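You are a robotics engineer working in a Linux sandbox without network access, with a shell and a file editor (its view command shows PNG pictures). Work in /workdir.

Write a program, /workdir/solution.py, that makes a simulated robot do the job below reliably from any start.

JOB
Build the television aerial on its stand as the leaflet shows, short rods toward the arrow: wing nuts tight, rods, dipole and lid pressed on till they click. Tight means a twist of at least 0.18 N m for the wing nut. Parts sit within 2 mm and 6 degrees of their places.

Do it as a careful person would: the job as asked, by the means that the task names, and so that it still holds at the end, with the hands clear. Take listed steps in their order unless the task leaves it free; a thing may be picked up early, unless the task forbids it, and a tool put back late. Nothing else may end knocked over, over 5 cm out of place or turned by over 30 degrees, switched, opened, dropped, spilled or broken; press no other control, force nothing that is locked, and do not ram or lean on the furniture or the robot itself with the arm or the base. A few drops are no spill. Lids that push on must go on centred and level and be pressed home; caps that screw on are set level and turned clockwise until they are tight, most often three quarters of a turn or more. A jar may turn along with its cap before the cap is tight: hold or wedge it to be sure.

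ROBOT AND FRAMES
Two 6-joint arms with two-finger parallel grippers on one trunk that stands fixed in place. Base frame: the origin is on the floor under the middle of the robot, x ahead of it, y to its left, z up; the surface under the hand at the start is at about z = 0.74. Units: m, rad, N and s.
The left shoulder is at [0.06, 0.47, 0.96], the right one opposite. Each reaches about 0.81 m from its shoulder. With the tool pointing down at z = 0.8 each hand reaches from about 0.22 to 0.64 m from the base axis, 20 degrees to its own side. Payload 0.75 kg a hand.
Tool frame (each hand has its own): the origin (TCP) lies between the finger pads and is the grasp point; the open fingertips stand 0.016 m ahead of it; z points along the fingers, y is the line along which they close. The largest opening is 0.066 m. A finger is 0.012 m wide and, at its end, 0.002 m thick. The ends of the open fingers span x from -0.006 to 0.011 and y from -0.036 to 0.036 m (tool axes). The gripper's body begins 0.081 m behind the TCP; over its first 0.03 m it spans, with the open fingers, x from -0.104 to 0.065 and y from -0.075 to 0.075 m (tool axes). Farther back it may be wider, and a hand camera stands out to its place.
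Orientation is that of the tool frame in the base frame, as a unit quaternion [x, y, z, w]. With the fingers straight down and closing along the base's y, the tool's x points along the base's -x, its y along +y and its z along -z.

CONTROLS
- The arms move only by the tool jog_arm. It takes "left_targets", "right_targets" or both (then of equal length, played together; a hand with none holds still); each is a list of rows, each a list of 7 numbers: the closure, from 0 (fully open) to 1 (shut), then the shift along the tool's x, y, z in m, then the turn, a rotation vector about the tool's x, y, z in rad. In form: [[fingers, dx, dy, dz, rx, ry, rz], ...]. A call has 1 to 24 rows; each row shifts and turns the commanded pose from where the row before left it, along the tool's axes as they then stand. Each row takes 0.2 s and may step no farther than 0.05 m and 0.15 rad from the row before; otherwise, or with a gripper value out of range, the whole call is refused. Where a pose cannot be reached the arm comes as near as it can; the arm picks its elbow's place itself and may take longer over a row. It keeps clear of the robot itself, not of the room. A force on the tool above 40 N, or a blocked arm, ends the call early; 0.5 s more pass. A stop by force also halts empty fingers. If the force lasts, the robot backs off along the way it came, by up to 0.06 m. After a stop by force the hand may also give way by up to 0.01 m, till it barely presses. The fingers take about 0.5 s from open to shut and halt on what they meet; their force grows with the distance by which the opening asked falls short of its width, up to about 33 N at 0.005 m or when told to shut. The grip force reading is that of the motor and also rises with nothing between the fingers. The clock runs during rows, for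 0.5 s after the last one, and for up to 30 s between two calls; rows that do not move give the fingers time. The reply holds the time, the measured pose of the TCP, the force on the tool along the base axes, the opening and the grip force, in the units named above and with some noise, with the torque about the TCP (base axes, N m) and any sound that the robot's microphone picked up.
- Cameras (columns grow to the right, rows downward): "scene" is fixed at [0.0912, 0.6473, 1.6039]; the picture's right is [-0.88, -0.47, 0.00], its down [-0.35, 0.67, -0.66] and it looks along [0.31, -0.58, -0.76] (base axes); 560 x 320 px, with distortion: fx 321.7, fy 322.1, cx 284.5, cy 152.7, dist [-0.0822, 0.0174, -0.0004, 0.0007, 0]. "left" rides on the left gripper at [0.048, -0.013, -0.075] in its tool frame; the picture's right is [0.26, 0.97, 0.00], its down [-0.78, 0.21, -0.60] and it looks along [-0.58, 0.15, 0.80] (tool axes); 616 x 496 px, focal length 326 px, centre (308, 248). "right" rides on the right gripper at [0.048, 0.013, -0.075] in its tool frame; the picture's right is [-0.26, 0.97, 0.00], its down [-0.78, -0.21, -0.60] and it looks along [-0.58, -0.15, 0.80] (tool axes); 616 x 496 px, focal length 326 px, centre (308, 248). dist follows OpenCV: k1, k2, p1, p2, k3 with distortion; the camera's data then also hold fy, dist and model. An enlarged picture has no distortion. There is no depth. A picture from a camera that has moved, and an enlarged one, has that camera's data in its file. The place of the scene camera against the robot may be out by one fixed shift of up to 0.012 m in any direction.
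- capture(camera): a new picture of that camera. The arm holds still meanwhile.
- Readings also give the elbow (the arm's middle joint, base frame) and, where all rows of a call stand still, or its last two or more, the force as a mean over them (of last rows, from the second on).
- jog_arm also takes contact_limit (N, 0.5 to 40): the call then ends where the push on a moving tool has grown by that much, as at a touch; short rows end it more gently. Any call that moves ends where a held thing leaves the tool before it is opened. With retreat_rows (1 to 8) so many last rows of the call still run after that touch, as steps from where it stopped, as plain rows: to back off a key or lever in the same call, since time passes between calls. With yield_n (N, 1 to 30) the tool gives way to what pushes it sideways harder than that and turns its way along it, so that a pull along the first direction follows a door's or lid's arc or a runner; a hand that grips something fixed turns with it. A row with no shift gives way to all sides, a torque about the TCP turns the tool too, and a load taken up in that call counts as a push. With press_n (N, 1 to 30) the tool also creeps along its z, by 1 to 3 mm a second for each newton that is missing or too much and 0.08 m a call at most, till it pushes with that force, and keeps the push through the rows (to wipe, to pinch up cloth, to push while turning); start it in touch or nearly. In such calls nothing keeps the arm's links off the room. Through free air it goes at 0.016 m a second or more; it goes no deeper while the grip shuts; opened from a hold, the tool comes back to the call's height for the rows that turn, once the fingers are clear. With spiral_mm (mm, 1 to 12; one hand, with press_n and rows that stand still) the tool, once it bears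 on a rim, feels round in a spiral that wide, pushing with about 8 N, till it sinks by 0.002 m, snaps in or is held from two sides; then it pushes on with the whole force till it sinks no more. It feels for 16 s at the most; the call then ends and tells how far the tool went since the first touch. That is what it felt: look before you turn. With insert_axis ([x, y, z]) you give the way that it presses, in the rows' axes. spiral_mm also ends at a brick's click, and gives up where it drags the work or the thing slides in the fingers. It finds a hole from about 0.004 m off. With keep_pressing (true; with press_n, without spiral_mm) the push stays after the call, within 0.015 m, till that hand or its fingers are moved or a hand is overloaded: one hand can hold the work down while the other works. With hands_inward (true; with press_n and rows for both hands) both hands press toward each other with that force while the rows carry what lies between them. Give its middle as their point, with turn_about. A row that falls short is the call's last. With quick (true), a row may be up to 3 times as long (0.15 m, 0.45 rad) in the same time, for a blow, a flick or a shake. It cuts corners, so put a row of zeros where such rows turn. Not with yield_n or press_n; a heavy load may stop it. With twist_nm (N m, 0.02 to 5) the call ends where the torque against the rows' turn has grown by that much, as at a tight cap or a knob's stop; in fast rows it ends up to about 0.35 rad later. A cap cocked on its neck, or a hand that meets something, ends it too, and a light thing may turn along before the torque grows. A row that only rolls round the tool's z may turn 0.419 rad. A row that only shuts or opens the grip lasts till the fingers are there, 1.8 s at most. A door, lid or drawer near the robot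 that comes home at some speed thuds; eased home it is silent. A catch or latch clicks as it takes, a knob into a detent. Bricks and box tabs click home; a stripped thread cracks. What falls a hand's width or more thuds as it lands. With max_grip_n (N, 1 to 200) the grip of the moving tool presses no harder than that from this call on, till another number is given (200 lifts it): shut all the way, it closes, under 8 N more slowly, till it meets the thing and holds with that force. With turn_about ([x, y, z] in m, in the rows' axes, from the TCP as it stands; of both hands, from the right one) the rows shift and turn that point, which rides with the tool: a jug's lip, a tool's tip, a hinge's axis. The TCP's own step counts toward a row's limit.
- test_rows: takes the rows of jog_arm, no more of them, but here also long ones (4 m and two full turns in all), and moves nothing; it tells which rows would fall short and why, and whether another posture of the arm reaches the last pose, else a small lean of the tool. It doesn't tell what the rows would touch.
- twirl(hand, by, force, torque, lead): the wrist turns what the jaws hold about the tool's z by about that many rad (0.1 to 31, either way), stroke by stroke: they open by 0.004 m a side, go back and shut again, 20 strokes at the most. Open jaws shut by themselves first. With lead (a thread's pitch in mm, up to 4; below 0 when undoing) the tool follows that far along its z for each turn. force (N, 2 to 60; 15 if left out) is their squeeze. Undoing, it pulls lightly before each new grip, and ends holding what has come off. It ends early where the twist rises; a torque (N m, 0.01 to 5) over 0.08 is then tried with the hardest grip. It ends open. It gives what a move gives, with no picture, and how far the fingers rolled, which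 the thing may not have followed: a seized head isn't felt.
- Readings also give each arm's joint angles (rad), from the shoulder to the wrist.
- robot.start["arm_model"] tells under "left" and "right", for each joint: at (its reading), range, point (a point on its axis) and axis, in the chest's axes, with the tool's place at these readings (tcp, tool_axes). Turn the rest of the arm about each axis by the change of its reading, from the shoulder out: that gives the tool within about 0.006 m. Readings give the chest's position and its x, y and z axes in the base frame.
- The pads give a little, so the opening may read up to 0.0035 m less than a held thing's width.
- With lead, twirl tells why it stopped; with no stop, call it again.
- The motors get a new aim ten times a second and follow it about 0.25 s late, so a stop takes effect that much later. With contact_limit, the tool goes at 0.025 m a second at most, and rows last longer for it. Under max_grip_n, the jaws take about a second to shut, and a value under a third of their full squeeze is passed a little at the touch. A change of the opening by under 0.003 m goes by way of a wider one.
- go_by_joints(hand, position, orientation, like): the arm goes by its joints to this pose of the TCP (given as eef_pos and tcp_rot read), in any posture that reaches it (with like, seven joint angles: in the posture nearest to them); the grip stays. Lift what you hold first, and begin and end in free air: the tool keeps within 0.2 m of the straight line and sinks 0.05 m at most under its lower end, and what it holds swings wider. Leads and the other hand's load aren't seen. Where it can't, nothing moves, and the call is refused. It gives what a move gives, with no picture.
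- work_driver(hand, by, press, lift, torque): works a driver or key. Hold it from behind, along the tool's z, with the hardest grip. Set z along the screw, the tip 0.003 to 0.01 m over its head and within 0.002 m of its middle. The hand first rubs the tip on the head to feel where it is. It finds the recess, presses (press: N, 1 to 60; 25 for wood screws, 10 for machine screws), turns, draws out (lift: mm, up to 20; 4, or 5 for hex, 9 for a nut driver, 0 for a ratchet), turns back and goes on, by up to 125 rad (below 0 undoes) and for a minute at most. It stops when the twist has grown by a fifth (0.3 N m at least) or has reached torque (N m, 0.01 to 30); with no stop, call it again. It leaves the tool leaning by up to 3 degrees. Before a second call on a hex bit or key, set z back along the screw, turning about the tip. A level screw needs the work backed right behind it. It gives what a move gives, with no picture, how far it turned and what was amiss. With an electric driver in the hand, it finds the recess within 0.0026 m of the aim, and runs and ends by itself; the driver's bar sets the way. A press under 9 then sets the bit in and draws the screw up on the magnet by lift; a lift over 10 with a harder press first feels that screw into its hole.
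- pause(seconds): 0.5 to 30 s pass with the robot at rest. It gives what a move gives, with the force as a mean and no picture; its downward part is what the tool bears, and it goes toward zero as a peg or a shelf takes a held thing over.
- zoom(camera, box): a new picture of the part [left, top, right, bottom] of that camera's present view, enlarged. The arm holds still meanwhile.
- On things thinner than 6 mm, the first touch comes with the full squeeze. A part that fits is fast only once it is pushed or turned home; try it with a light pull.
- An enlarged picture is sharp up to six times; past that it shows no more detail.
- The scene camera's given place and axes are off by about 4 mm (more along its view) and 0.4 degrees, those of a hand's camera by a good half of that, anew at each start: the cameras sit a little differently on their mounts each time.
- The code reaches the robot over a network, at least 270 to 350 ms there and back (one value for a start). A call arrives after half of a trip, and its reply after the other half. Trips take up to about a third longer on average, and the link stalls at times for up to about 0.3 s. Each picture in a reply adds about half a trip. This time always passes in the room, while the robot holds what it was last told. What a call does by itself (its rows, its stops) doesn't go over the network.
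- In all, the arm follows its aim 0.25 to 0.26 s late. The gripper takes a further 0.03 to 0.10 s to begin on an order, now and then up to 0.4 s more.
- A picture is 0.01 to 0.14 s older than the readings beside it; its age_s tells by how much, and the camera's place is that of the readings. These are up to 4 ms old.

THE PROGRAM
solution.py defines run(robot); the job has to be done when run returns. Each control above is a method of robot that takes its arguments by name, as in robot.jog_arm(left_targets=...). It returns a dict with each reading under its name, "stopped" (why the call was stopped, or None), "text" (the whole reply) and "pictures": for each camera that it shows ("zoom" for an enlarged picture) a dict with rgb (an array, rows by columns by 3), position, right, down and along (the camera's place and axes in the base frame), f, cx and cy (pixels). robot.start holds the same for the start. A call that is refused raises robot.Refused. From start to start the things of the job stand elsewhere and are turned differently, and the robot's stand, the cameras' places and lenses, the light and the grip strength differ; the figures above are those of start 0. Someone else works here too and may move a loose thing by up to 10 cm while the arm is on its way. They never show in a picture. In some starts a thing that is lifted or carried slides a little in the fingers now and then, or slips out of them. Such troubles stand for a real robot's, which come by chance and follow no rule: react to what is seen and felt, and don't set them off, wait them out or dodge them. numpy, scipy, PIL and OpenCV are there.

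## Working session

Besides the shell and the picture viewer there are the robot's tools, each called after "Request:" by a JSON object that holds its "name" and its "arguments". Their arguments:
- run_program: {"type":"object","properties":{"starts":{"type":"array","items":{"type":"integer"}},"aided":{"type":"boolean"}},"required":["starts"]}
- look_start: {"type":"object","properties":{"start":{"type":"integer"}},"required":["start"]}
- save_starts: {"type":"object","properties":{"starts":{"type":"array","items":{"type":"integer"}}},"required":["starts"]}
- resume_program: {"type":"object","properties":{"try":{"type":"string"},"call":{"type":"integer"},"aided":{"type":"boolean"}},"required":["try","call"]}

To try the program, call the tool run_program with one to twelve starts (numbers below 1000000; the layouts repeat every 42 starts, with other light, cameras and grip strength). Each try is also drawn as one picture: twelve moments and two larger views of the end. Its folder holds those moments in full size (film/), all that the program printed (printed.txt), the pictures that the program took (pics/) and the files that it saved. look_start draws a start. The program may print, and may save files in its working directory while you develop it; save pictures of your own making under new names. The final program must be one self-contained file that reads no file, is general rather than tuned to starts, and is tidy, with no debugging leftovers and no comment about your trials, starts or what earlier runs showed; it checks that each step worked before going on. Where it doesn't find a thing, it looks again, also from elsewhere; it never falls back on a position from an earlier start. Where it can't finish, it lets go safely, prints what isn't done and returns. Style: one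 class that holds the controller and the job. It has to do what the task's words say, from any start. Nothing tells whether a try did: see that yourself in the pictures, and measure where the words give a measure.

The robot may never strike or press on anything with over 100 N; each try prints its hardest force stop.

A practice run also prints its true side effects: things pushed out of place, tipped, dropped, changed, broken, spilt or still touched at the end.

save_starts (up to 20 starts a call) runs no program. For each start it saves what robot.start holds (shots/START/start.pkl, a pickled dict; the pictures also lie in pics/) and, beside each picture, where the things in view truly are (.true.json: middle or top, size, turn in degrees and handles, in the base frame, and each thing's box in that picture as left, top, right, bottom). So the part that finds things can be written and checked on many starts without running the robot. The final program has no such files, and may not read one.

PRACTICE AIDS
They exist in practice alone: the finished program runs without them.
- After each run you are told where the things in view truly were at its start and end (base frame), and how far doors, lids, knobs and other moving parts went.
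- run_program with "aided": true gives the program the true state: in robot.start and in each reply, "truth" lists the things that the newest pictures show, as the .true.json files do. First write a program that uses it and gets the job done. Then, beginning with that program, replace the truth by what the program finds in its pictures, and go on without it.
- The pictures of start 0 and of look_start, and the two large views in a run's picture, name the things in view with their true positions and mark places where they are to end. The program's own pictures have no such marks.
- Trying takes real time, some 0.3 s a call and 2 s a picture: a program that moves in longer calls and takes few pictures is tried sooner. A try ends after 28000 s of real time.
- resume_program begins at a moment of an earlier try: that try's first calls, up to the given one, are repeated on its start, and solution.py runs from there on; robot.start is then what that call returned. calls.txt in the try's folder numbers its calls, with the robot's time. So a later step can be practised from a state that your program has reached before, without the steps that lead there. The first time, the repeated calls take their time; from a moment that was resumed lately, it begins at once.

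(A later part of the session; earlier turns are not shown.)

```bash
cd /workdir; cat src/g_plan.py src/h_move.py
```

```text
    # ---- planning
    def layout(self):
        """Each part's kind and pose."""
        return {name: (node.kind, self.pose(name)) for name, node in self.nodes.items() if node.kind}

    def loose(self, kind):
        """The parts of a kind whose place is known and that are yet to be mounted."""
        return [name for name, node in self.nodes.items() if node.kind == kind and name not in self.mounted]

    def obstacles(self, layout, without=None):
        """Points on the robot, the wall and the parts of a layout, without one of them and what is mounted on that."""
        wall = move(self.pose('mat'), WALL) + [0, 1.5 * self.doubt('mat')[1], 0]
        gone = [name for name, node in self.nodes.items() if without and without in (name, node.parent)]
        return np.vstack([ROBOT, wall] + [move(T, CLOUDS[kind]) for name, (kind, T) in layout.items() if name not in gone])

    def foresee(self, index, name):
        """The obstacles as they will be when a step's turn has come for a part, and the pose of what it goes on."""
        layout, used = self.layout(), {name, *self.mounted}
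        del layout[name]
        for k in range(len(self.mounted), index):
            step = self.steps[k]
            other = step.kind if step.kind in SINGLE else k
            if other != name:
                layout[other] = (step.kind, layout[step.on][1] @ step.seats[0])
        return self.obstacles(layout), layout[self.steps[index].on][1]

    def seatings(self, step, fixture, points):
        """The hands and grips with which a step can be done, the best first."""
        options = [Rec(hand=hand, grip=grip, cost=1.5 * seat_option(hand, grip.G, grip.width, step, fixture, points)[0])
                   for hand in HANDS for grip in GRIPS[step.kind] if grip.fits]
        return sorted([o for o in options if o.cost < np.inf], key=lambda o: o.cost + o.grip.cost)

    def free_spots(self, points, depth):
        """Places on the mat within depth of its middle line, each with its distance to the nearest thing that stands or hangs there."""
        spots = move(self.pose('mat'), np.array([(x, y, 0) for x in np.arange(-depth, depth + 0.01, 0.025) for y in np.arange(-0.4, 0.41, 0.025)]))
        clear = cKDTree(points[:, :2]).query(spots[:, :2])[0]
        return spots[clear > 0.022], clear[clear > 0.022]

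    def on_mat(self, kind, T):
        """Whether a part at T has its foot on the mat and keeps off the leaflet behind it."""
        corners = move(inv(self.pose('mat')) @ T, SHAPES[kind].corners)
        foot = corners[corners[:, 2] < corners[:, 2].min() + 0.002]
        return (np.abs(foot[:, :2]) < MAT_SIZE / 2 - 0.015).all() and np.abs(corners[:, 0]).max() < MAT_SIZE[0] / 2 + 0.01

    def staging(self, kind, hand, G, width, now, then, seatings):
        """Where and how to set a held part down, the more upright the better."""
        stages = (self.stage_for(kind, hand, G, width, way, now, then, seatings) for way in righting(kind, G, width)[:3])
        return next(filter(None, stages), None)

    def stage_for(self, kind, hand, G, width, setting, now, then, seatings):
        """Where to set a held part down so that it is easy to take up again, if possible straight for its step.

        now and then are the obstacles at the two times."""
        held, lands = setting.held, setting.lands
        spots, clear = self.free_spots(np.vstack([now, then]), 0.1 if tilt(inv(held) @ lands) > 0.05 else 0.15)
        stretch = {h: (np.maximum(np.linalg.norm(spots[:, :2] - SHOULDER[h][:2], axis=1) - 0.5, 0) / 0.06) ** 2 for h in HANDS}
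        handy = [grip for grip in sorted(GRIPS[kind], key=lambda grip: lean(lands @ grip.G)) if lean(lands @ grip.G) < 53 * DEG]
        righters = [Rec(hand=h, grip=grip, cost=2.0) for grip in handy if lean(grip.G) < 48.5 * DEG for h in HANDS]
        anyhow = [Rec(hand=hand, grip=grip, cost=5.0 if tilt(lands) < 0.1 else 15.0) for grip in handy[:16]]
        for takers in filter(None, ((seatings if tilt(lands) < 0.1 else righters)[:12], anyhow)):
            rank = stretch[hand] + np.min([stretch[s.hand] for s in takers[:6]], 0) + np.maximum(0.06 - clear, 0) / 0.02
            found = []
            for k in np.argsort(rank)[:70]:
                near = [around(p, spots[k], 0.32) for p in (now, then)]
                stages = [frame(rz(a), spots[k]) for a in heading(self.pose('mat')) + np.arange(12) * 30 * DEG]
                stages = [S for S in stages if self.on_mat(kind, S @ lands)]
                rough = [effort(hand, S @ held @ G) + min(s.cost + effort(s.hand, S @ lands @ s.grip.G) for s in takers) for S in stages]
                for cost, S in sorted(zip(rough, stages), key=lambda item: item[0])[:5]:
                    room = min(distance(SHAPES[kind], move(inv(S @ lands), p)) for p in near) if cost < np.inf else 0
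                    cost = posture_cost(hand, S @ held @ G, width + 0.008, near[0]) if room > 0.012 else np.inf
                    way = direct_way(kind, S @ lands, near[1], takers) if cost < np.inf else None
                    if way:
                        found.append(Rec(cost=setting.cost + cost + way.cost + (0.03 - room) / 0.01 + 0.3 * rank[k], T=S @ held, lands=S @ lands))
                        break
                if len(found) == 4:
                    break
            if found:
                return min(found, key=lambda o: o.cost)
        return None

    def staged_way(self, kind, T, now, then, seatings):
        """The best pick of a part at T for setting it down at a better place."""
        picks, found = list(transfer_picks(kind, T, now)), []
        picks = picks or list(transfer_picks(kind, T, now, bold=True))
        righted = lambda option: min((way.cost for way in righting(kind, option.G, option.grip.width)), default=np.inf)
        for option in sorted(sorted(picks, key=lambda o: o.cost)[:40], key=lambda o: o.cost + righted(o))[:6]:
            stage = self.staging(kind, option.hand, option.G, option.grip.width, now, then, seatings)
            if stage:
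                found.append(Rec(**{**vars(option), 'cost': option.cost + stage.cost + 3, 'stage': stage}))
            if len(found) == 2:
                break
        return min(found, key=lambda o: o.cost, default=None)

    def best_way(self, step):
        """The part to take next for a step, and how: straight to its seat, or to a better place first."""
        layout, names = self.layout(), self.loose(step.kind)
        seat = (layout[step.on][1] @ step.seats[0])[:3, 3]
        names = [name for name in names if norm(layout[name][1][:3, 3] - seat) < 0.02] or names
        points = {name: self.obstacles(layout, name) for name in names}
        seatings = self.seatings(step, layout[step.on][1], points[names[0]] if len(names) == 1 else self.obstacles(layout))
        ways = {name: direct_way(step.kind, layout[name][1], points[name], seatings) for name in names}
        for name in sorted(names, key=lambda n: tilt(layout[n][1])):
            if min(way.cost if way else np.inf for way in ways.values()) > seatings[0].cost + 7 + 3 * self.transfers:
                staged = self.staged_way(step.kind, layout[name][1], points[name], points[name], seatings)
                ways[name] = min(filter(None, (ways[name], staged)), key=lambda way: way.cost, default=None)
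        return min(((name, way) for name, way in ways.items() if way), key=lambda item: item[1].cost, default=(names[0], None))

    def clearing(self, name, taken):
        """How to move a part aside now, if it is hard to reach once the part that is to be taken has been mounted,
        and will be harder than now by then or by its own turn."""
        step, layout = self.step(), self.layout()
        kind, T = layout[name]
        after = {**layout, taken: (step.kind, layout[step.on][1] @ step.seats[0])}
        if all(s.kind != kind for s in self.steps[len(self.mounted):]):  # dev
            return None  # dev
        if distance(SHAPES[step.kind], move(inv(after[taken][1]) @ T, CLOUDS[kind]), 0.2) >= 0.2:
            return None
        later = easiest_pick(kind, T, self.obstacles(after, name))
        if later < 3:
            return None
        index = max(k for k, s in enumerate(self.steps) if s.kind == kind)
        now, (then, fixture) = self.obstacles(layout, name), self.foresee(index, name)
        if easiest_pick(kind, T, now) > min(max(later, easiest_pick(kind, T, then)) - 1, 20):
            return None
        return self.staged_way(kind, T, now, then, self.seatings(self.steps[index], fixture, then))

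    def room_to_make(self):
        """How far to slide the stand along its length: not at all, unless its post bars the way to a part or a stud is far from both arms."""
        layout, T = self.layout(), self.pose('stand')
        near, points = self.neighbours(T[:3, 3], 0.15, ['stand']), self.obstacles(layout, 'stand')

        def hardship(by):
            studs = move(T @ shift(by) @ LEAFLET[0].seats[0], np.array([step.seats[0][:3, 3] for step in LEAFLET[2:4]]))
            far = max(min(norm((stud - SHOULDER[hand])[:2]) for hand in HANDS) for stud in studs)
            picks = [easiest_pick(*layout[name], self.obstacles({'stand': ('stand', T @ shift(by))})) for name in near]
            return max(far - 0.63, 0) / 0.002 + sum(np.clip(pick - 8, 0, 24) for pick in picks) + 5 * bool(by)

        free = [by for by in SLIDES if distance(SHAPES['stand'], move(inv(T @ shift(by)), points)) > 0.002]
        return min([0] + free, key=hardship) if hardship(0) > 5 else 0

    # ---- travelling
    def tool_at(self, hand, q):
        """Where the tool truly is when the joints read q."""
        arm = shift(*-SHOULDER[hand]) @ forward(hand, q + self.joint_errors(hand, q)[0])
        return self.nodes[hand + ' base'].T @ arm @ self.nodes[hand + ' wrist'].T @ self.nodes[hand].T

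    def load(self, hand):
        return next((name for name, node in self.nodes.items() if node.kind and node.parent == hand), None)

    def surroundings(self, hand):
        """Points on all that a travelling hand has to keep clear of."""
        other = links(OTHER[hand], self.q[OTHER[hand]])[0][[2, 4, 5], :3, 3]
        arm = (np.linspace(other[:-1], other[1:], 12).reshape(-1, 1, 3) + 0.07 * np.vstack([np.eye(3), -np.eye(3)])).reshape(-1, 3)
        return np.vstack([self.obstacles(self.layout(), self.load(hand)), move(self.pose('mat'), EASEL), arm])

    def clearance(self, hand, q, points):
        """The room around the hand, the forearm and the load, which needs more the longer it is, at the joint readings q; 0.03 at the most."""
        T, load, width = self.tool_at(hand, q), self.load(hand), max(self.width(hand), OPENING * (1 - self.closure[hand]))
        bodies = [(BODY, T, 1)] + [(FINGERS[s], T @ shift(y=s * width / 2), 1) for s in (-1, 1)]
        if load:
            bodies.append((SHAPES[self.nodes[load].kind], T @ self.nodes[load].T, 0.9 + self.span(hand) / 0.25))
        rooms = [arm_room(hand, q, points), 0.03]
        for shape, U, need in bodies:
            corners, far = move(U, shape.corners), 0.03 * need
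            near = boxed(points, corners.min(0) - far, corners.max(0) + far)
            rooms += [distance(shape, move(inv(U), near), far) / need, (corners[:, 2].min() - TABLE) / need]
        return min(rooms)

    def span(self, hand):
        """How far the load stands out."""
        return np.abs(SHAPES[self.nodes[self.load(hand)].kind].corners).max() if self.load(hand) else 0

    def above(self, hand, T, height):
        """Joint readings for the pose T raised to a height, and drawn in toward the shoulder as far as need be."""
        inward = unit(np.append(SHOULDER[hand][:2] - T[:2, 3], 0))
        for k in range(9):
            q = self.joints_for(hand, shift(*(0.02 * k * inward + max(height - T[2, 3], 0) * UP)) @ T, 0.02)
            if q is not None and q[2] > 0.6:
                return q
        return None

    def lay_path(self, hand, stops, points, least):
        """The path through some joint readings and the room that it has to spare; None if that is no more than least."""
        path, gone, last, spare = [], [0.0], stops[0], 0.0
        for stop in stops[1:]:
            turns = np.abs(stop - last)
            sweep = turns @ [0.5, 0.55, 0.4, 0.1, 0.2, 0.03] + self.span(hand) * (turns[0] + turns[3:].sum())
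            count = int(np.ceil(max(sweep / 0.045, turns[3:].sum() / 0.22 + turns[:3].sum() / 0.15) - 0.05))
            shares = np.linspace(0, 1, count + 1)[0 if path and count else 1:]
            path += [last + (stop - last) * share for share in shares]
            gone += [gone[-1] + sweep * share for share in shares]
            last = stop if count else last
        ends = [self.clearance(hand, q, points) - 0.002 for q in (stops[0], stops[-1])]
        for q, s in zip(path, gone[1:]):
            need = min(0.025, ends[0] + 0.12 * s, ends[1] + 0.12 * (gone[-1] - s))
            spare = min(spare, (self.clearance(hand, q, points) - need) / (0.6 * abs(need) + 0.003))
            if spare <= least:
                return None
        return Rec(spare=spare, path=path or stops[-1:], stops=stops)

    def best_route(self, hand, routes, points):
        """The first of some routes that has room to spare, or else the best."""
        best = Rec(spare=-np.inf, stops=[])
        for tried, stops in enumerate(routes):
            best = self.lay_path(hand, [q for q in stops if q is not None], points, best.spare) or best
            best.tried = tried  # dev
            if best.spare >= (0 if tried < 25 else -0.5):
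                break
        return best

    def way_up(self, hand, q, height, points):
        """The two stops by which the hand best gets from the readings q up to a height, if it has to go sideways first."""
        asides = [shift(*aside) @ self.tool_at(hand, q) for aside in SIDESTEPS]
        routes = ([q, self.joints_for(hand, T), self.above(hand, T, height)] for T in asides)
        return self.best_route(hand, (stops for stops in routes if all(stop is not None for stop in stops)), points).stops[1:]

    def routes(self, hand, end, points):
        """Ways through the joints' space from the present readings to end, the shortest first."""
        start, S, E = self.q[hand], self.pose(hand), self.tool_at(hand, end)
        yield [start, end]
        for height in (0.85, 0.9, 0.95, 1.0, 1.06):
            for out, back in ((0, 0), (0.05, 0), (0, 0.05), (0.05, 0.05)):
                first, last = backed(S, out), backed(E, back)
                yield [start, self.joints_for(hand, first), self.above(hand, first, height),
                       self.above(hand, last, height), self.joints_for(hand, last), end]
            near = [self.above(hand, frame(T[:3, :3], SHOULDER[hand] + (T[:3, 3] - SHOULDER[hand]) * [0.8, 0.8, 1]), height) for T in (S, E)]
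            yield [start, self.above(hand, S, height), *near, self.above(hand, E, height), end]
        for height in (0.92, 0.98, 1.04):
            yield [start, *self.way_up(hand, start, height, points), *self.way_up(hand, end, height, points)[::-1], end]

    def travel(self, hand, end, width=None):
        """Takes the hand through free air to the joint readings end, by a route with room to spare."""
        if end is None:
            raise RuntimeError('the place is out of reach')
        if width is not None:
            self.closure[hand] = 1 - width / OPENING
        points = self.surroundings(hand)
        best = self.best_route(hand, self.routes(hand, end, points), points)
        log('travel', hand, len(best.path), 'spare', round(best.spare, 1), best.tried)  # dev
        if best.spare < -1:
            self.end = hand, end; self.checkpoint('stuck')  # dev
            raise RuntimeError('no free way for the hand')
        if not self.follow(hand, best.path, quick=True):
            raise RuntimeError('the hand was stopped on its way')
        self.note_lead(hand)

    def park(self, hand):
        q = PARKED
        if norm(self.q[hand] - q) > 0.2:
            self.travel(hand, q)

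    def lookout(self, hand, point, reach, avoid=()):
        """Joint readings and their cost for a view of a point from about that far above, unlike the views to avoid."""
        options, points = [], self.surroundings(hand)
        for slant, bearing, spin in itertools.product((0, 0.25, 0.5, 0.75), np.arange(8) * np.pi / 4, np.arange(12) * np.pi / 6):
            R = rz(bearing) @ ry(slant) @ rz(spin) @ DOWN
            if slant or not bearing:
                q = inverse(hand, frame(R @ rx(-0.2), point - reach * R[:, 2]) @ inv(self.lens[hand]), 0.1)
                if q is not None and q[2] > 0.7:
                    alike = sum(max(0, 1 - norm(R[:, 2] - d) / 0.5) for d in avoid)
                    options.append((4 * slant ** 2 + 0.15 * norm(q - self.q[hand]) + 0.15 * abs(q[3]) + 3 * alike, q, R[:, 2]))
        for cost, q, direction in sorted(options, key=lambda o: o[0])[:30]:
            if self.clearance(hand, q, points) > 0.025:
                return Rec(cost=cost, hand=hand, q=q, direction=direction)
        return None
```

```bash
cd /workdir; cat src/e_plan.py
```

```text
# ---------------------------------------------------------------- room for the hand
BODY = assemble(box(-16, 26, -77, 77, -96, -70) + box(24, 68, -26, 26, -92, -66) + box(-35, 32, -30, 30, -215, -60)
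                + box(-114, -33, -24, 24, -143, -98))
ROBOT = np.array([(x, y, 0.835) for x in (0.08, 0.13, 0.175) for y in np.arange(-0.7, 0.7, 0.01)]
                 + [(0.06 + 0.07 * np.cos(a), y + 0.07 * np.sin(a), z) for y in (-0.47, 0.47)
                    for a in np.arange(-2, 2.1, 0.25) for z in np.arange(0.85, 1.0, 0.015)])
EASEL = np.array([(0.2 + 0.35 * z, y, z) for y in np.arange(-0.25, 0.25, 0.012) for z in np.arange(0, 0.24, 0.015)])
WALL = np.array([(x, -0.785, z) for x in np.arange(-0.3, 0.45, 0.02) for z in np.arange(0, 0.5, 0.02)])
PARKED = np.array([-0.1, -0.15, 1.55, 0, 1.65, 0])


def surface_points(shape):
    """Points along the edges and across the faces of a shape's solids."""
    points = []
    for solid in shape.solids:
        on = np.abs(solid.corners @ solid.planes[:, :3].T - solid.planes[:, 3]) < 1e-6
        for (a, faces_a), (b, faces_b) in itertools.combinations(zip(solid.corners, on), 2):
            if (faces_a & faces_b).any():
                points.append(np.linspace(a, b, int(norm(a - b) / 0.004) + 2))
    points = np.vstack(points)
    return points[np.unique(np.round(points / 0.002), axis=0, return_index=True)[1]]


CLOUDS = {kind: surface_points(shape) for kind, shape in SHAPES.items()}


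def boxed(points, low, high):
    """Those of the points that lie in a box."""
    x, y, z = points.T
    return points.compress((x > low[0]) & (x < high[0]) & (y > low[1]) & (y < high[1]) & (z > low[2]) & (z < high[2]), 0)


def around(points, middle, reach):
    return boxed(points, middle - reach, middle + reach)


def distance(shape, points, far=0.03):
    """About how far the nearest of the points is from a shape, in its frame; far at the most."""
    points = boxed(points, shape.corners.min(0) - far, shape.corners.max(0) + far)
    return float((shape.planes[..., :3] @ points.T - shape.planes[..., 3:]).max(1).min(initial=far))


def lowest(shape, T):
    return float((shape.corners @ T[2, :3]).min() + T[2, 3])


def fingertips_low(T, width):
    return min(lowest(FINGERS[s], T @ shift(y=s * width / 2)) for s in (-1, 1))


def hand_room(T, width, points):
    """The room that the hand has to spare among the points; the body needs more of it than the fingers."""
    p = move(inv(T), points)
    body = min(distance(BODY, p), lowest(BODY, T) - MAT)
    p[:, 1] = np.abs(p[:, 1]) - width / 2
    return min(distance(FINGERS[1], p) - 0.001, (body - 0.005) / 2)


def arm_room(hand, q, points):
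    wrist, elbow = links(hand, q)[0][[4, 2], :3, 3]
    p = points.compress(points[:, 2] > min(wrist[2], elbow[2]) - 0.07, 0) - elbow
    along = wrist - elbow
    aside = p - np.outer(np.clip(p @ along / (along @ along), 0, 1), along)
    return float(np.linalg.norm(aside, axis=1).min(initial=1)) - 0.04


def lean(T):
    """How far the fingers are from pointing down."""
    return np.pi - tilt(T)


def strain(q, T):
    """How poor a posture is for fine work: a stretched arm, a leaning hand, joints near their ends."""
    if q is None or q[2] < 0.56 or lean(T) > 72 * DEG:
        return np.inf
    ends = np.maximum(0.3 - np.minimum(q - LOWEST, HIGHEST - q), 0)
    return (max(1.1 - q[2], 0) / 0.3) ** 2 + (lean(T) / (35 * DEG)) ** 2 + 10 * float(ends @ ends) + 80 * ends[5] ** 2 + 0.1 * q[3] ** 2


# ---------------------------------------------------------------- how the parts can be held, and where they go
def grips(point, width, yaw=0, fits=True, cost=0.0, pitches=range(-48, 49, 8), rolls=(0,), depth=5.0, spare=5.0):
    """Ways to pinch a point of a part (mm and degrees), the fingertips at most depth below it.

    With those that fit it can be mounted, even if the fingertips are some spare mm deeper."""
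    found = []
    for flip, pitch, roll in itertools.product((0, 180), pitches, rolls):
        R = tool_axes((yaw + flip) * DEG, pitch * DEG, roll * DEG)
        G = frame(R, np.array(point) * MM - R @ PAD)
        too_deep = (point[2] - depth) * MM - fingertips_low(G, width * MM) if fits else 0
        found.append(Rec(G=lifted(G, max(too_deep, 0)), width=width * MM, fits=fits, cost=cost, spare=spare * MM))
    return found


def pinches(point, width, axis):
    """Ways from all round to pinch a point of a part along one of its axes, for a part that has fallen over."""
    pitches = [pitch for pitch in range(-180, 180, 15) if abs(pitch) > 48 or axis == 'z']
    return grips(point, width, 90 * (axis == 'x'), False, 0.5, pitches, (90 * (axis == 'z'),))


def taps(top):
    """Ways to set the shut fingertips on the middle of a part that is so many mm high."""
    found = []
    for yaw, pitch in itertools.product(range(0, 360, 30), range(-45, 46, 15)):
        R = tool_axes(yaw * DEG, pitch * DEG, 0)
        corners = np.vstack([FINGERS[s].corners for s in (-1, 1)]) @ R.T
        found.append(frame(R, top * MM * UP - corners[corners[:, 2] < corners[:, 2].min() + 0.001].mean(0)))
    return found


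ALL_ROUND = range(-180, 180, 15)
TAPS = {'lid': taps(26), **dict.fromkeys(ROD_LENGTHS, taps(24))}
ROD_GRIPS = grips((0, 0, 18.5), 14, 90, depth=7, spare=2.5) + [grip for s in (-1, 1) for grip in (
    grips((0, 24 * s, 16), 9.7, 90, cost=2.5, pitches=range(-32, 33, 16), rolls=(-15, 0, 15), depth=8)
    + grips((0, 24 * s, 16), 9.7, 90, False, 0.5, pitches=(-24, 0, 24), rolls=[r for r in ALL_ROUND if abs(r) > 15])
    + grips((0, 52 * s, 16), 9.7, 90, False, 2.5, pitches=range(-48, 49, 24), rolls=(-30, 0, 30, -90, 90, 180)))]
GRIPS = {
    'stand': grips((-10.1, 0, 82.8), 26.6, fits=False),
    'boom': grips((8, 0, 8.5), 15, depth=6) + pinches((8, 0, 7.5), 15, 'z'),
    'clamp': grips((0, 0, 7.5), 22.2) + pinches((0, 0, 6), 12, 'z') + [
        grip for s in (-1, 1) for grip in grips((23 * s, 0, 7.5), 22.2, fits=False, cost=0.7)
        + grips((31 * s, 0, 7.5), 22.2, fits=False, cost=1.7) + pinches((23 * s, 0, 6), 22.2, 'y')],
    'nut': grips((0, 0, 5), 14.5, depth=3.8) + grips((0, 0, 12), 31.5, 90, False, 0.5, ALL_ROUND) + pinches((0, 0, 4.5), 14.5, 'y')
        + [grip for y in (-7, 7) for grip in grips((0, y, 4.5), 9, 0, False, 3.0, ALL_ROUND, (90,))],
    'bracket': grips((-4.5, 0, 21), 14.8) + grips((19.5, 0, 53), 14.8, cost=0.7) + [
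        grip for x, top in STEPS[1:] for grip in pinches((x, 0, top - 6), 14.8, 'y') + pinches((x + 3, 0, top - 6), 12, 'z')]
        + grips((43.4, 0, 87), 24, 90, False, 0.5, ALL_ROUND),
    'dipole': grips((0, 0, 20), 44.6, 90, depth=3.5) + grips((0, 0, 20), 54, cost=0.5, depth=3.7)
        + pinches((0, 0, 18.4), 44.6, 'x') + pinches((0, 0, 18.4), 54, 'y') + pinches((14, 9.5, 14), 28, 'z') + pinches((-14, 9.5, 14), 28, 'z')
        + [grip for y in (-60, 60) for grip in grips((0, y, 17), 38.6, 90, False, 2.0, ALL_ROUND)],
    'balun': grips((0, 0, 15), 16, 90, depth=6) + grips((0, 0, 15), 21.2, depth=6)
        + pinches((0, 0, 11), 16, 'x') + pinches((0, 0, 11), 21.2, 'y') + pinches((0, 0, 0.6), 28, 'x') + pinches((0, 0, 0.6), 38, 'y'),
    'lid': grips((0, 0, 14), 44, 90, depth=7) + grips((0, 0, 14), 54, cost=0.5, depth=7)
        + pinches((0, 0, 12), 44, 'x') + pinches((0, 0, 12), 54, 'y'),
    **dict.fromkeys(ROD_LENGTHS, ROD_GRIPS)}
MIDDLES = {'stand': (0, 0, 10), 'boom': (13, 0, 7.5), 'clamp': (0, 0, 7.5), 'nut': (0, 0, 7), 'bracket': (8, 0, 34), 'dipole': (0, 0, 18), 'balun': (0, 0, 7),
           'lid': (0, 0, 15), **dict.fromkeys(ROD_LENGTHS, (0, 0, 15))}
SMALL, STRADDLING = ('clamp', 'nut', 'balun', 'lid'), ('dipole', *ROD_LENGTHS)
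STROKE, CLEAR, DRIVE, CLENCH, HUB, WINGS = np.pi + 0.65, 0.042, 0.0185, 0.0135, 14.5 * MM, 0.018
TUMBLES = [(np.array([np.eye(3)] + [turn(size * axis) for axis in spokes(UP, 16)[:16]]),
            np.array([turn(size * axis) for axis in np.vstack([np.eye(3), -np.eye(3)])])) for size in (0.05, 0.01, 0.002)]


def resting(kind, R):
    """The pose into which a part falls when it is let go on a level surface (z = 0), turned by R."""
    corners = SHAPES[kind].corners - np.array(MIDDLES[kind]) * MM
    for tips, rolls in TUMBLES:
        for _ in range(200):
            ways = np.vstack([tips @ R, R @ rolls])
            best = np.argmax((ways[:, 2] @ corners.T).min(1) - 1e-7 * (np.arange(len(ways)) > 0))
            R = ways[best]
            if not best:
                break
    return grounded(kind, R)


def grounded(kind, R):
    return lifted(frame(R), -lowest(SHAPES[kind], frame(R)))


def righting(kind, G, width):
    """The ways to set a part that is held so down on z = 0, first those in which it falls least and ends most nearly upright."""
    upright, middle = grounded(kind, np.eye(3)), np.append(np.array(MIDDLES[kind]) * MM, 1)
    options = [Rec(held=upright, lands=upright, cost=lean(G))] if lean(G) < 48.5 * DEG else []
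    for bearing, drop in itertools.product(() if options else np.arange(8) * np.pi / 4, (0, 0.012)):
        turns = {slant: ry(slant) @ rz(bearing) @ DOWN @ G[:3, :3].T for slant in np.arange(10, 71, 5) * DEG}
        for slant in sorted(turns, key=lambda slant: -turns[slant][2, 2]):
            held = lifted(grounded(kind, turns[slant]), drop)
            if lowest(BODY, held @ G) > 0.007 and fingertips_low(held @ G, width + 0.008) > 0.001 and (held - upright)[2] @ middle < 0.04:
                lands = max((resting(kind, ry(error) @ turns[slant]) for error in (-6 * DEG, 3 * DEG)), key=tilt)
                cost = 8 * tilt(lands) + 2 * tilt(inv(lands) @ held) + (held - lands)[2] @ middle / 0.006 + slant
                options.append(Rec(held=held, lands=lands, cost=cost))
                break
    return sorted(options, key=lambda option: option.cost)


def leaflet_step(kind, on, x, z, first, turns=2, thread=0.0):
    """A part's seat (mm) on another, how far above it they first meet, in how many ways it can be turned there,
    and how far it is screwed down from there. The held part goes no lower than floor, and is pressed with force at most.
    A shallow one is in when it has got lower by drop than where it was blocked."""
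    seats = [frame(rz(2 * np.pi * k / turns), (x * MM, 0, z * MM)) for k in range(turns)]
    floor, force = (-2, 11) if kind in ROD_LENGTHS else (3.5 if kind == 'lid' else -5, 24)
    drop = {'nut': 1.95, 'balun': 3.75, 'lid': 2.3}.get(kind, np.inf)
    return Rec(kind=kind, on=on, seats=seats, first=first * MM, thread=thread * MM, floor=floor * MM, drop=drop * MM, force=force,
               clicks=kind in ('lid', *STRADDLING))


LEAFLET = [leaflet_step(*entry) for entry in (
    ('boom', 'stand', -10.1, 85.8, 26.2, 1), ('clamp', 'boom', 0, 6, 11.2),
    ('nut', 'boom', -25, 23.6, 2.6, 18, 5.6), ('nut', 'boom', 25, 23.6, 2.6, 18, 5.6),
    ('bracket', 'boom', -220.5, 5.5, 13, 1), ('nut', 'boom', -265, 25.4, 2.6, 18, 6.9),
    ('dipole', 'boom', -125, 5.2, 9.8), ('balun', 'dipole', 0, 23, 5), ('lid', 'dipole', 0, 22, 6),
    *[('reflector', 'bracket', x, top - 9.1, 9.1) for x, top in STEPS],
    *[(kind, 'boom', x, 5.9, 9.1) for kind, places in (('red', (-68, 70)), ('yellow', (125, 180)), ('green', (235, 290))) for x in places])]


def effort(hand, T):
    return strain(inverse(hand, T, 0.04), T)


def posture_cost(hand, T, width, points, rise=0.008):
    """How hard it is to work with the tool at T, to come to it along the fingers and to rise from it."""
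    cost = effort(hand, T)
    if cost == np.inf or inverse(hand, lifted(T, rise), 0.02) is None or inverse(hand, backed(T, 0.05), 0.02) is None:
        return np.inf
    near = around(points, backed(T, 0.06)[:3, 3], 0.17)
    room = np.inf
    for U in (T, backed(T, 0.02), backed(T, 0.045), lifted(T, rise)):
        room = min(room, hand_room(U, width, near))
        if room < 0:
            return np.inf
    if arm_room(hand, inverse(hand, T), points) < 0.005:
        return np.inf
    return cost + 2 * max(1 - room / 0.003, 0)


def skews(kind, grip, bold=False):
    """By how much (degrees) the jaws may be twisted and tipped against a grip. Small parts turn into line, and a nut's hub is round."""
    if bold:
        return list(itertools.product((0, 12, -12, 24, -24, 36, -36, 48, -48), (0, 8, -8, 16, -16, 24, -24)))[1:]
    if kind == 'nut':
        return [(twist, 0) for twist in (0, 14, -14, 28, -28, 42, -42)[:7 if grip.fits else 3]]
    return [(0, 0), (10, 0), (-10, 0)][:3 if kind in SMALL else 1]


def pick_option(hand, grip, kind, T, points, bold=False):
    """The best way to take a part that lies at T with this grip.

    A nut that lies on its side is taken with level jaws, and by its wings with the fingertips on the ground."""
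    rolled_over = kind == 'nut' and abs(T[2, 1]) > 0.7
    plain, best = T @ frame(rz(-math.atan(T[2, 0] / T[2, 1]) if rolled_over else 0)) @ grip.G, None
    if lean(plain) > 53 * DEG or norm(plain[:2, 3] - SHOULDER[hand][:2]) > 0.76 or (rolled_over and abs(plain[2, 1]) > 0.5):
        return None
    floor, own, pad = max(lowest(SHAPES[kind], T), TABLE), move(T, CLOUDS[kind]), move(plain, PAD)
    groping = rolled_over and grip.width > 0.03
    for twist, tip in skews(kind, grip, bold):
        cost = grip.cost + abs(twist) / (35 if kind == 'nut' and grip.fits else 12) + abs(tip) / 6
        tool = turned(turned(plain, tip * DEG * np.cross(plain[:3, 1], UP), pad), twist * DEG * UP, pad) if twist or tip else plain
        if cost + effort(hand, tool) >= (best.cost if best else np.inf):
            continue
        p = move(inv(tool), own)
        between = np.abs(p[(np.abs(p[:, 0] - PAD[0]) < 0.007) & (np.abs(p[:, 2] - 0.008) < 0.008), 1])
        width = max(grip.width, 2 * between.max(initial=0)) if twist or tip else grip.width
        for gap, more in ((0.007, 0), (0.011, 0.2), (0.004, 0.8)):
            opening = min(width + 2 * gap, OPENING)
            higher = max(floor + 0.0012 - fingertips_low(tool, opening), -0.005 if groping else 0)
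            if higher < (0.004 if tip else 0.003):
                total = cost + more + posture_cost(hand, lifted(tool, higher), opening, np.vstack([points, own]))
                if total < (best.cost if best else np.inf):
                    best = Rec(cost=total, hand=hand, grip=grip, G=inv(T) @ lifted(tool, higher), opening=opening,
                               skew=(twist, tip), groping=groping, stage=None)
                    break
    return best


def transfer_picks(kind, T, points, bold=False):
    """All the ways to take a part that lies at T; the bold ones meet a small part at a slant."""
    if kind in SMALL or not bold:
        for grip in sorted(GRIPS[kind], key=lambda grip: lean(T @ grip.G)):
            yield from filter(None, (pick_option(hand, grip, kind, T, points, bold) for hand in HANDS))


def pressing_way(kind, T, points):
    """The best way to press home a part that sits at T: with the shut fingertips, or in the grip where it has no free top."""
    if kind in TAPS:
        ways = [Rec(cost=posture_cost(hand, T @ G, 0, points), hand=hand, G=G, opening=0) for hand in HANDS for G in TAPS[kind]]
    else:
        ways = [pick_option(hand, grip, kind, T, points) for hand in HANDS for grip in GRIPS[kind] if grip.fits]
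    return min((way for way in ways if way and way.cost < np.inf), key=lambda way: way.cost, default=None)


def easiest_pick(kind, T, points):
    """The cost of the easiest way to take a part, or of the first that is easy enough."""
    least = np.inf
    for option in itertools.chain(transfer_picks(kind, T, points), transfer_picks(kind, T, points, True)):
        least = min(least, option.cost)
        if least < 2:
            break
    return least


def seat_option(hand, G, width, step, fixture, points):
    """The cost and the seat that suit a part held so best."""
    ranked = sorted((effort(hand, fixture @ seat @ G), k) for k, seat in enumerate(step.seats) if lean(G) < 53 * DEG)
    costs = [(posture_cost(hand, fixture @ step.seats[k] @ G, width + 0.007, points, step.first + 0.008), k)
             for cost, k in ranked[:4] if cost < np.inf]
    cost, k = min(costs, default=(np.inf, 0))
    return cost, step.seats[k]


def direct_way(kind, T, points, seatings):
    """The best pick of a part at T after which it can be mounted at once."""
    best = None
    for seating in seatings:
        if best and seating.cost + seating.grip.cost >= best.cost:
            break
        option = pick_option(seating.hand, seating.grip, kind, T, points)
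        if option and (best is None or option.cost + seating.cost < best.cost):
            best = option
            best.cost += seating.cost
    return best


def rolled(T, angle):
    """The tool's pose when the middle of the fingers is on the axis of T and they are rolled about it."""
    return T @ frame(rz(angle)) @ shift(x=-PAD[0])


def turning_way(hand, seat, points):
    """The best posture for spinning a nut down to its seat by rolling the wrist. The arm is stretched before the hand leans far."""
    near, best, (x, y, _) = around(points, seat, 0.25), None, SHOULDER[hand] - seat
    rolls = np.arange(-11, 12) * STROKE / 15
    for slant, bearing in [(0, 0)] + list(itertools.product((5, 10, 12, 14, 16, 18, 20, 25, 30), range(0, 360, 30))):
        slant, R = slant * DEG, rz(math.atan2(y, x) + bearing * DEG) @ ry(slant * DEG) @ DOWN
        for higher in (0, 0.003):
            tips = max(0.002 + 0.023 * math.sin(slant), 0.007) + higher
            q = inverse(hand, frame(R, seat + WINGS * UP - (0.0157 - (WINGS - tips) / math.cos(slant)) * R[:, 2]), -0.2)
            if q is None or not within_range(q * [1, 1, 1, 1, 1, 0], 0.07):
                continue
            T = forward(hand, q * [1, 1, 1, 1, 1, 0])
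            cost = (slant / 0.19) ** 3 + 9 * max(0.85 - q[2], 0) ** 2 + higher / 0.01
            if cost >= (best.cost if best else np.inf) or arm_room(hand, q, points) < 0.005:
                continue
            rooms = np.array([hand_room(rolled(T, roll), CLEAR, near) for roll in rolls])
            for k in range(len(rolls) - 15):
                total, middle = cost + 3 * max(1 - rooms[k:k + 16].min() / 0.003, 0) ** 2, (rolls[k] + rolls[k + 15]) / 2
                if total + 0.1 * abs(middle) < (best.cost if best else np.inf):
                    best = Rec(cost=total + 0.1 * abs(middle), hand=hand, T=T @ frame(rz(middle)), room=rooms[k:k + 16].min())
    return best
```

```bash
cd /workdir; cat src/f_core.py
```

```text
# ---------------------------------------------------------------- the controller and the job
JOINT_ERRORS = np.array([[0.014, 0.016, 0.02, 0.028, 0.034, 0.034], [0, 0.0015, 0.003, 0.02, 0.02, 0], [0.003] * 6, [0.003] * 6])
WOBBLE = spread(0.8, 0.8, 0.8, 0.18, 0.18, 0.12)
FIT_NOISE = spread(0.12, 0.12, 0.12, 0.1, 0.1, 0.1)
MAT_NOISE = spread(3, 5, 4, 0.5, 0.5, 0.4)
SAG = np.array([0, 0.025, 0.004, 0, 0.002, 0])
PLAY = np.array([0.0024, 0.019, 0.006, 0.0015, 0.003, 0.0024])
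STIFFNESS = np.array([300.0, 530, 300, 100, 130, 30])
SLIDING = spread(1, 1, 0.1, 0.03, 0.03, 0.3)
SIDESTEPS = [far * rz(k * np.pi / 6) @ [1, 0, rise] for far in (0.03, 0.06, 0.1, 0.15) for rise in (0.6, 0.13) for k in range(12)]
SLIDES = [sign * by * MM for by in (16, 26, 36, 44) for sign in (1, -1)]
PECKS = np.array([(0, 0), (0, 0), (0, -1), (0, 1), (-1, 0), (1, 0), (-1, -1), (1, 1), (1, -1), (-1, 1)]) * 1.2 * MM
SWEEP = np.array([0, 0, -1, 1, -2, 2, -3, 3, -1, 1]) * 1.2 * MM
HOLD_DOWN, PATIENCE = 5, 10


class AerialBuilder:
    def __init__(self, robot):
        self.robot, self.reply = robot, robot.start
        self.q = {hand: read_joints(robot.start, hand) for hand in HANDS}
        self.aim = {hand: self.q[hand].copy() for hand in HANDS}
        self.play = {hand: np.zeros(6) for hand in HANDS}
        self.lead = dict.fromkeys(HANDS, (-SAG, np.zeros(6)))
        self.closure, self.grip = dict.fromkeys(HANDS, 0.0), dict.fromkeys(HANDS)
        self.lens = {hand: inv(read_pose(robot.start, hand)) @ camera_pose(robot.start['pictures'][hand]) for hand in HANDS}
        self.nodes, self.P = {}, np.zeros((0, 0))
        self.steps, self.mounted, self.cleared, self.refuted, self.suspects = list(LEAFLET), [], [], [], []
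        self.transfers = self.latched = self.clarity = self.wavered = self.chances = 0
        self.stage = self.placed = self.lost_at = None
        self.shifted = self.clicked = False
        self.add('mat', None, shift(0.48, 0, MAT), spread(50, 80, 0.3, 0.03, 0.03, 0.5))
        for hand in HANDS:
            self.add(hand + ' base', None, frame(None, SHOULDER[hand]), spread(3, 3, 3, 0.35, 0.35, 0.2))
            self.add(hand + ' arm', hand + ' base', None, JOINT_ERRORS.ravel() + 1e-9, hand=hand, errors=np.zeros((4, 6)))
            self.add(hand + ' wrist', hand + ' arm', np.eye(4), spread(1.2, 1.2, 1.2, 0.3, 0.3, 0.5))
            self.add(hand, hand + ' wrist', np.eye(4), WOBBLE)
            self.add(hand + ' camera', hand, self.lens[hand], spread(1.7, 1.7, 3.2, 0.25, 0.25, 0.25))
            self.find_fingers(hand, make_view(robot.start['pictures'][hand]))

    # ---- the filter: a tree of frames with one covariance
    def add(self, name, parent, T, deviations, **more):
        """Enters a frame, or starts it anew, at T in its parent."""
        size, count = len(self.P), len(deviations)
        at = self.nodes[name].at if name in self.nodes else slice(size, size + count)
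        if at.stop > size:
            self.P = np.pad(self.P, (0, count))
        self.P[at], self.P[:, at] = 0, 0
        self.P[at, at] = np.diag(np.square(deviations))
        kept = vars(self.nodes[name]) if name in self.nodes else {'kind': None}
        self.nodes[name] = Rec(**{**kept, 'parent': parent, 'T': T, 'at': at, **more})

    def joint_errors(self, hand, q):
        terms = np.array([np.ones(6), gravity_load(hand, q), np.sin(q), np.cos(q)])
        return (terms * self.nodes[hand + ' arm'].errors).sum(0), terms

    def chain(self, name):
        """A frame's pose in the base frame, and how each entry of the state nudges it."""
        if name is None:
            return np.eye(4), np.zeros((6, len(self.P)))
        node = self.nodes[name]
        T, J = self.chain(node.parent)
        step, own = node.T, np.eye(6)
        if step is None:
            errors, terms = self.joint_errors(node.hand, self.q[node.hand])
            q = self.q[node.hand] + errors
            step = shift(*-SHOULDER[node.hand]) @ forward(node.hand, q)
            own = np.tile(jacobian(node.hand, q), 4) * terms.ravel()
        J = adjoint(step) @ J
        J[:, node.at] += own
        return T @ step, J

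    def pose(self, name):
        node = self.nodes[name]
        if node.T is None:
            return self.chain(name)[0]
        return node.T if node.parent is None else self.pose(node.parent) @ node.T

    def relative(self, name, base):
        (T, J), (B, K) = self.chain(name), self.chain(base)
        D = inv(B) @ T
        return D, J - adjoint(D) @ K

    def doubt(self, name, base=None):
        J = self.relative(name, base)[1]
        return np.sqrt(np.diag(J @ self.P @ J.T))

    def update(self, J, H, pull):
        """Takes in a measurement of the nudge J, given by its information H and information vector."""
        gain = self.P @ J.T @ np.linalg.inv(np.eye(len(H)) + H @ J @ self.P @ J.T)
        change = gain @ pull
        self.P -= gain @ H @ J @ self.P
        self.P = (self.P + self.P.T) / 2
        for node in self.nodes.values():
            if node.T is None:
                node.errors = node.errors + change[node.at].reshape(4, 6)
            else:
                node.T = nudge(node.T, change[node.at])

    def absorb(self, J, cover, found, noise):
        """Takes in a fit that was made with the prior covariance cover, and may be off by some noise about its middle."""
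        A = adjoint(shift(*-found.middle))
        damp = np.linalg.inv(np.eye(6) + found.H @ A @ np.diag(noise ** 2) @ A.T)
        self.update(J, damp @ found.H, damp @ (found.H + np.linalg.inv(cover)) @ found.away)

    def tie(self, name, base, T, deviations):
        """Takes in that a frame lies at T in another, within deviations along T's axes."""
        D, J = self.relative(name, base)
        H = np.diag(1 / np.square(deviations))
        self.update(J, H, H @ offset(D, T))

    def loosen(self, name, deviations):
        at = self.nodes[name].at
        self.P[at, at] += np.diag(np.square(deviations))

    def swivels(self, name, cover):
        """The poses in the tool's frame into which a part may have turned, if it is held."""
        node = self.nodes[name]
        way = adjoint(inv(shift(*-PAD) @ node.T))[4]
        count = min(int(2.5 * math.sqrt(way @ cover @ way) / (3 * DEG)), 14) * (node.parent in HANDS)
        return [turned(node.T, [0, 3 * DEG * k, 0], PAD) for k in range(-count, count + 1) if k]

    def swivel(self, hand, angle):
        """Takes in that the held part may have turned between the pads by about that angle."""
        node = self.nodes[self.load(hand)]
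        way = adjoint(shift(*-PAD) @ node.T)[:, 4] * angle
        self.P[node.at, node.at] += np.outer(way, way)

    def attach(self, name, parent):
        node = self.nodes[name]
        node.T, J = self.relative(name, parent)
        node.parent = parent
        self.P[node.at] = J @ self.P
        self.P[:, node.at] = self.P @ J.T

    def note_joints(self, hand, q):
        """Follows the arm to q; what the model of its errors leaves over fades along the way."""
        node, kept = self.nodes[hand], np.exp(-norm(q - self.q[hand]) / 0.8 - 0.01)
        self.q[hand], node.T = q, nudge(np.eye(4), kept * offset(np.eye(4), node.T))
        self.P[node.at] *= kept
        self.P[:, node.at] *= kept
        self.loosen(hand, WOBBLE * np.sqrt(1 - kept ** 2))

    def joints_for(self, hand, T, margin=0.0):
        """The joint readings at which the tool truly is at T, or None."""
        tool = self.nodes[hand + ' wrist'].T @ self.nodes[hand].T
        q = inverse(hand, shift(*SHOULDER[hand]) @ inv(self.nodes[hand + ' base'].T) @ T @ inv(tool), -0.12)
        if q is not None:
            q = q - self.joint_errors(hand, q - self.nodes[hand + ' arm'].errors[0])[0]
        return q if q is not None and within_range(q, margin) else None

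    # ---- looking
    def width(self, hand):
        return float(self.reply[hand + '_gripper_width'])

    def find_fingers(self, hand, view):
        """Measures the camera's place on the hand by the edges of the fingers."""
        both = assemble([p for s in (-1, 1) for p in finger_shape(s, 500 * self.width(hand))])
        C, J = self.relative(hand, hand + ' camera')
        cover = J @ self.P @ J.T
        found = search(view, both, C, cover)
        if found and found.score > 0.2:
            self.absorb(J, cover, found, FIT_NOISE)

    def picture(self, hand):
        """A new view of the hand's camera."""
        reply = self.robot.capture(camera=hand)
        picture = reply['pictures'][hand]
        self.listen(hand, reply)
        self.note_joints(hand, joints_at(hand, self.q[hand], camera_pose(picture) @ inv(self.lens[hand])))
        return self.view_of(hand, picture)

    def view_of(self, hand, picture):
        view, eye = make_view(picture), inv(self.nodes[hand + ' camera'].T)
        view.hand, view.camera = hand, hand + ' camera'
        view.q, view.width = self.q[hand].copy(), self.width(hand)  # dev
        view.fingers = [(FINGERS[s], eye @ shift(y=s * self.width(hand) / 2)) for s in (-1, 1)]
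        return view

    def blockers(self, view, without=()):
        """The fingers and the parts that may stand in the way of a view."""
        eye = inv(self.pose(view.camera))
        return view.fingers + [(SHAPES[kind], eye @ T) for name, (kind, T) in self.layout().items() if name not in without]

    def match(self, view, name, slack=np.zeros(6), tries=4, riders=()):
        """The best fit in a view of a part, as one body with its riders; or None.

        It is sought where it is known to be, with some more slack for it or for the stand that it is mounted on."""
        (C, J), shape = self.relative(name, view.camera), SHAPES[self.nodes[name].kind]
        if riders:
            bodies = [(SHAPES[self.nodes[other].kind], inv(self.pose(view.camera)) @ self.pose(other)) for other in (name, *riders)]
            shape = joined([(other, inv(C) @ U) for other, U in bodies[:1] + overlapping(view, shape, C, bodies[1:], 1000)])
        play = J[:, self.nodes[self.carrier(name)].at] * slack
        cover = J @ self.P @ J.T + play @ play.T + np.diag(FIT_NOISE ** 2)
        others = [C @ inv(self.nodes[name].T) @ T for T in self.swivels(name, cover)]
        found = search(view, shape, C, cover, self.blockers(view, (name, *riders)), tries, others)
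        self.trace_fit(view, name + '+' * bool(riders), found, found is not None and found.score >= 0.25 and found.odd < 45, slack.any(), shape)  # dev
        if found is None or found.score < 0.25 or found.odd > 45:
            return None
        found.J, found.cover = J, cover
        return found

    def carrier(self, name):
        return 'stand' if name in self.mounted else name

    def locate(self, view, name, slack=None, tries=4, riders=()):
        """Takes in the fit of a part in a view. With slack, a clearly better fit farther away wins. Returns the fit or None."""
        found = self.match(view, name, tries=tries, riders=riders)
        if slack is not None:
            other = self.match(view, name, slack, 8, riders)
            if other and other.score > (0.35 * bool(riders) if not found else (1.12 if found.odd < 12 else 1) * found.score):
                self.loosen(self.carrier(name), slack)
                found = other
        if found:
            far = max(1.0, norm(move(found.C, found.middle)) / 0.13)
            self.absorb(found.J, found.cover, found, FIT_NOISE * (4 if riders else far))
        return found

    def locate_work(self, view, slack=5 * SLIDING):
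        """Takes in the fit of the stand with all that is mounted on it, as it may have been pushed a little."""
        first, *riders = self.mounted + ['stand']
        return self.locate(view, first, slack, riders=riders)

    # ---- moving
    def jog(self, hand, aims, closure=None, **options):
        """Sets the fingers and takes the commanded joints through the given ones. Returns why that was stopped, if it was."""
        if closure is not None:
            self.closure[hand] = float(np.clip(closure, 0, 1))
        stops, last, longest = [], self.aim[hand], spread(140, 140, 140, 24, 24, 24) if options.get('quick') else spread(45, 45, 45, 8, 8, 8)
        for aim in aims:
            step = offset(forward(hand, last), forward(hand, aim)) / longest
            stops += list(np.linspace(last, aim, int(max(norm(step[:3]), norm(step[3:]))) + 2)[1:])
            last = aim
        for k in range(0, len(stops), 24):
            rows, aim, play, T = [], self.aim[hand], self.play[hand], forward(hand, self.aim[hand])
            for q in stops[k:k + 24]:
                step = offset(T, forward(hand, q)).round(4)
                rows.append([self.closure[hand], *step.tolist()])
                T = nudge(T, step)
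                q = joints_at(hand, q, T)
                aim, play = q, np.clip(play + q - aim, -PLAY, PLAY)
            self.note_reply(hand, self.robot.jog_arm(**{hand + '_targets': rows}, **options))
            self.aim[hand], self.play[hand] = aim, play
            stopped = self.check_progress(hand)
            if stopped:
                return stopped
        return None

    def note_reply(self, moved, reply):
        """Takes in the readings after a hand has moved."""
        self.reply = reply
        for hand in HANDS:
            q = read_joints(reply, hand)
            if hand == moved or norm(q - self.q[hand]) > 0.003:
                self.note_joints(hand, q)
        self.listen(moved, reply)

    def check_progress(self, hand):
        """Why a move was stopped, if it was. An arm that lags is given time to catch up."""
        stopped, lagging = self.reply['stopped'], lambda: np.abs(self.q[hand] - self.aim[hand])[:5].max() > 0.08
        if stopped and 'now the measured one' in stopped:
            self.aim[hand], self.lead[hand] = self.q[hand].copy(), (-SAG, np.zeros(6))
        elif lagging():
            self.note_reply(hand, self.robot.pause(seconds=1))
            if lagging():
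                log('   RESYNC', hand, (self.q[hand] - self.aim[hand]).round(3))  # dev
                self.aim[hand], self.lead[hand] = self.q[hand] - SAG, (-SAG, np.zeros(6))
                return stopped or 'the arm has not followed'
        return stopped

    def listen(self, hand, reply):
        """Counts the parts that click on and pop off. A lid holds faster than the dipole under it."""
        for sound in re.findall('snap|click|pop', reply['text'].partition('heard')[2].partition('\n')[0]):
            self.latched = max(self.latched + (-1 if sound == 'pop' else 1), 0)
            self.clicked = sound != 'pop' or (self.clicked and self.step().kind == 'lid')
            if sound == 'pop':
                near = self.neighbours(move(self.pose(hand), PAD), 1.0, ['lid'])
                self.suspects = [other for name in near for other in [name] + ['lid'] * (name == 'dipole')]

    def step(self):
        return self.steps[min(len(self.mounted), len(self.steps) - 1)]

    def unlatched(self, more=0):
        """How many of the mounted parts, with so many more, lack their click."""
        return sum(step.clicks for step in self.steps[:len(self.mounted) + more]) - self.latched

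    def aims_along(self, hand, path, start=None):
        """What to command so that the joints follow a path, from a start or from where they are, in spite of the play
        that friction leaves them."""
        aims, aim, play, last = [], self.aim[hand], self.play[hand], self.q[hand] if start is None else start
        for q in path:
            take_up = (np.sign(q - last) * PLAY - play) * np.minimum(np.abs(q - last) / 0.0015, 1)
            if abs(take_up[1]) > 0.012:
                aims.append(aim + 0.8 * take_up)
            aim, play, last = aim + take_up + q - last, play + take_up, q
            aims.append(aim)
        return aims

    def line(self, hand, goal, pace):
        """Joint readings along the straight line from the tool's true pose to the goal."""
        start = self.pose(hand)
        way = offset(start, goal)
        count = int(np.ceil(max(norm(way[:3]) / pace, norm(way[3:]) / 0.08, 1e-6)))
        return self.through(hand, [nudge(start, way * (k + 1) / count) for k in range(count)])

    def through(self, hand, poses):
        """Joint readings for true poses of the tool.

        The shoulder has the most friction: where it would turn only slightly, the other joints stand in for it."""
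        path = [self.joints_for(hand, T, -0.04) for T in poses]
        if any(q is None for q in path):
            raise RuntimeError('the place is out of reach')
        if np.abs(np.array(path)[:, 1] - self.q[hand][1]).max() < 0.014:
            for q in path:
                J = np.diag([1, 1, 1, 0.01, 0.01, 0.01]) @ adjoint(shift(*PAD)) @ jacobian(hand, q)
                q += np.insert(np.linalg.lstsq(np.delete(J, 1, 1), J[:, 1], rcond=None)[0], 1, -1) * (q[1] - self.q[hand][1])
        return path

    def follow(self, hand, path, closure=None, **options):
        """Takes the joints along a path; False if the move was stopped."""
        return not self.jog(hand, self.aims_along(hand, path), closure, **options)

    def glide(self, hand, goal, pace=0.012, closure=None, **options):
        """Moves the tool straight to its goal, pace metres a row."""
        return self.follow(hand, self.line(hand, goal, pace), closure, **options)

    def set_fingers(self, hand, width):
        self.jog(hand, [self.aim[hand]], 1 - width / OPENING)

    def eased(self, hand, q, goal, joints):
        """The readings q, changed a little in those joints alone to take the foot of the load, or the fingertips, to where the goal has them."""
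        T, q = self.tool_at(hand, q), q.copy()
        W = np.diag([1, 1, 1 if min(joints) < 3 else 0.01, 0.01, 0.01, 0.1]) @ adjoint(frame(T[:3, :3].T)) @ adjoint(shift(*self.tip(hand)))
        q[joints] += np.linalg.lstsq((W @ jacobian(hand, q))[:, joints], W @ offset(T, goal), rcond=None)[0]
        return q

    def ease(self, hand, goal, joints):
        return self.follow(hand, [self.eased(hand, self.q[hand], goal, joints)])

    def tip(self, hand):
        return self.nodes[self.load(hand)].T[:3, 3] if self.load(hand) else PAD

    def settle(self, hand, goal, tolerance=0.0005):
        """Corrects what the last move left over sideways. The wrist does it, for it has the least friction."""
        for _ in range(4):
            self.note_lead(hand)
            error = move(goal, self.tip(hand)) - move(self.pose(hand), self.tip(hand))
            log('   settle', (error * 1e3).round(1), mm(offset(self.pose(hand), goal))[3:])  # dev
            if norm(error[:2]) > 0.004 or norm(offset(self.pose(hand), goal)[3:]) > 5 * DEG:
                self.glide(hand, lifted(goal, -max(error[2], 0)))
            elif norm(error[:2]) > tolerance:
                self.ease(hand, goal, [3, 4, 5])
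            else:
                return

    def bearing(self, hand):
        """The force with which the hand presses down."""
        return self.reply[hand + '_force'][2]

    def pressure(self, hand, force, way=-UP):
        """By how much the motors have to aim beyond the joints to press that way with that force, so that the tool does not slide sideways."""
        return jacobian(hand, self.q[hand])[:3].T @ (force * way @ self.pose(hand)[:3, :3]) / STIFFNESS

    def push(self, hand, force):
        self.jog(hand, [self.aim[hand] + self.pressure(hand, force * share) for share in (0.5, 1)])

    def note_lead(self, hand):
        """Notes how far the aim of the motors lies from the joints while the hand touches nothing."""
        self.lead[hand] = self.aim[hand] - self.q[hand] - 0.7 * self.play[hand], 0.3 * self.play[hand]

    def relax(self, hand, force=0):
        """Takes the aim of the motors back to where they only carry the arm, and press down with that force."""
        for _ in range(2):
            aim = self.q[hand] + self.lead[hand][0] + self.pressure(hand, force)
            self.jog(hand, [(self.aim[hand] + aim) / 2, aim])
            self.play[hand] = self.lead[hand][1]
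            state(self, hand, '   relaxed')  # dev
            if abs(self.bearing(hand) - force) < 6:
                return
```

```bash
cd /workdir; grep -n "sits badly" runs/041_start23/log.txt | head; grep -n "balun" runs/041_start23/trace.txt | cut -c1-170 | sed -n 1,70p
```

```text
1656:[745] SETBACK RuntimeError('the balun sits badly in the fingers') 
1709:[777] SETBACK RuntimeError('the balun sits badly in the fingers') 
1761:[808] SETBACK RuntimeError('the balun sits badly in the fingers') 
2097:[1004] SETBACK RuntimeError('the reflector 2 sits badly in the fingers') 
```

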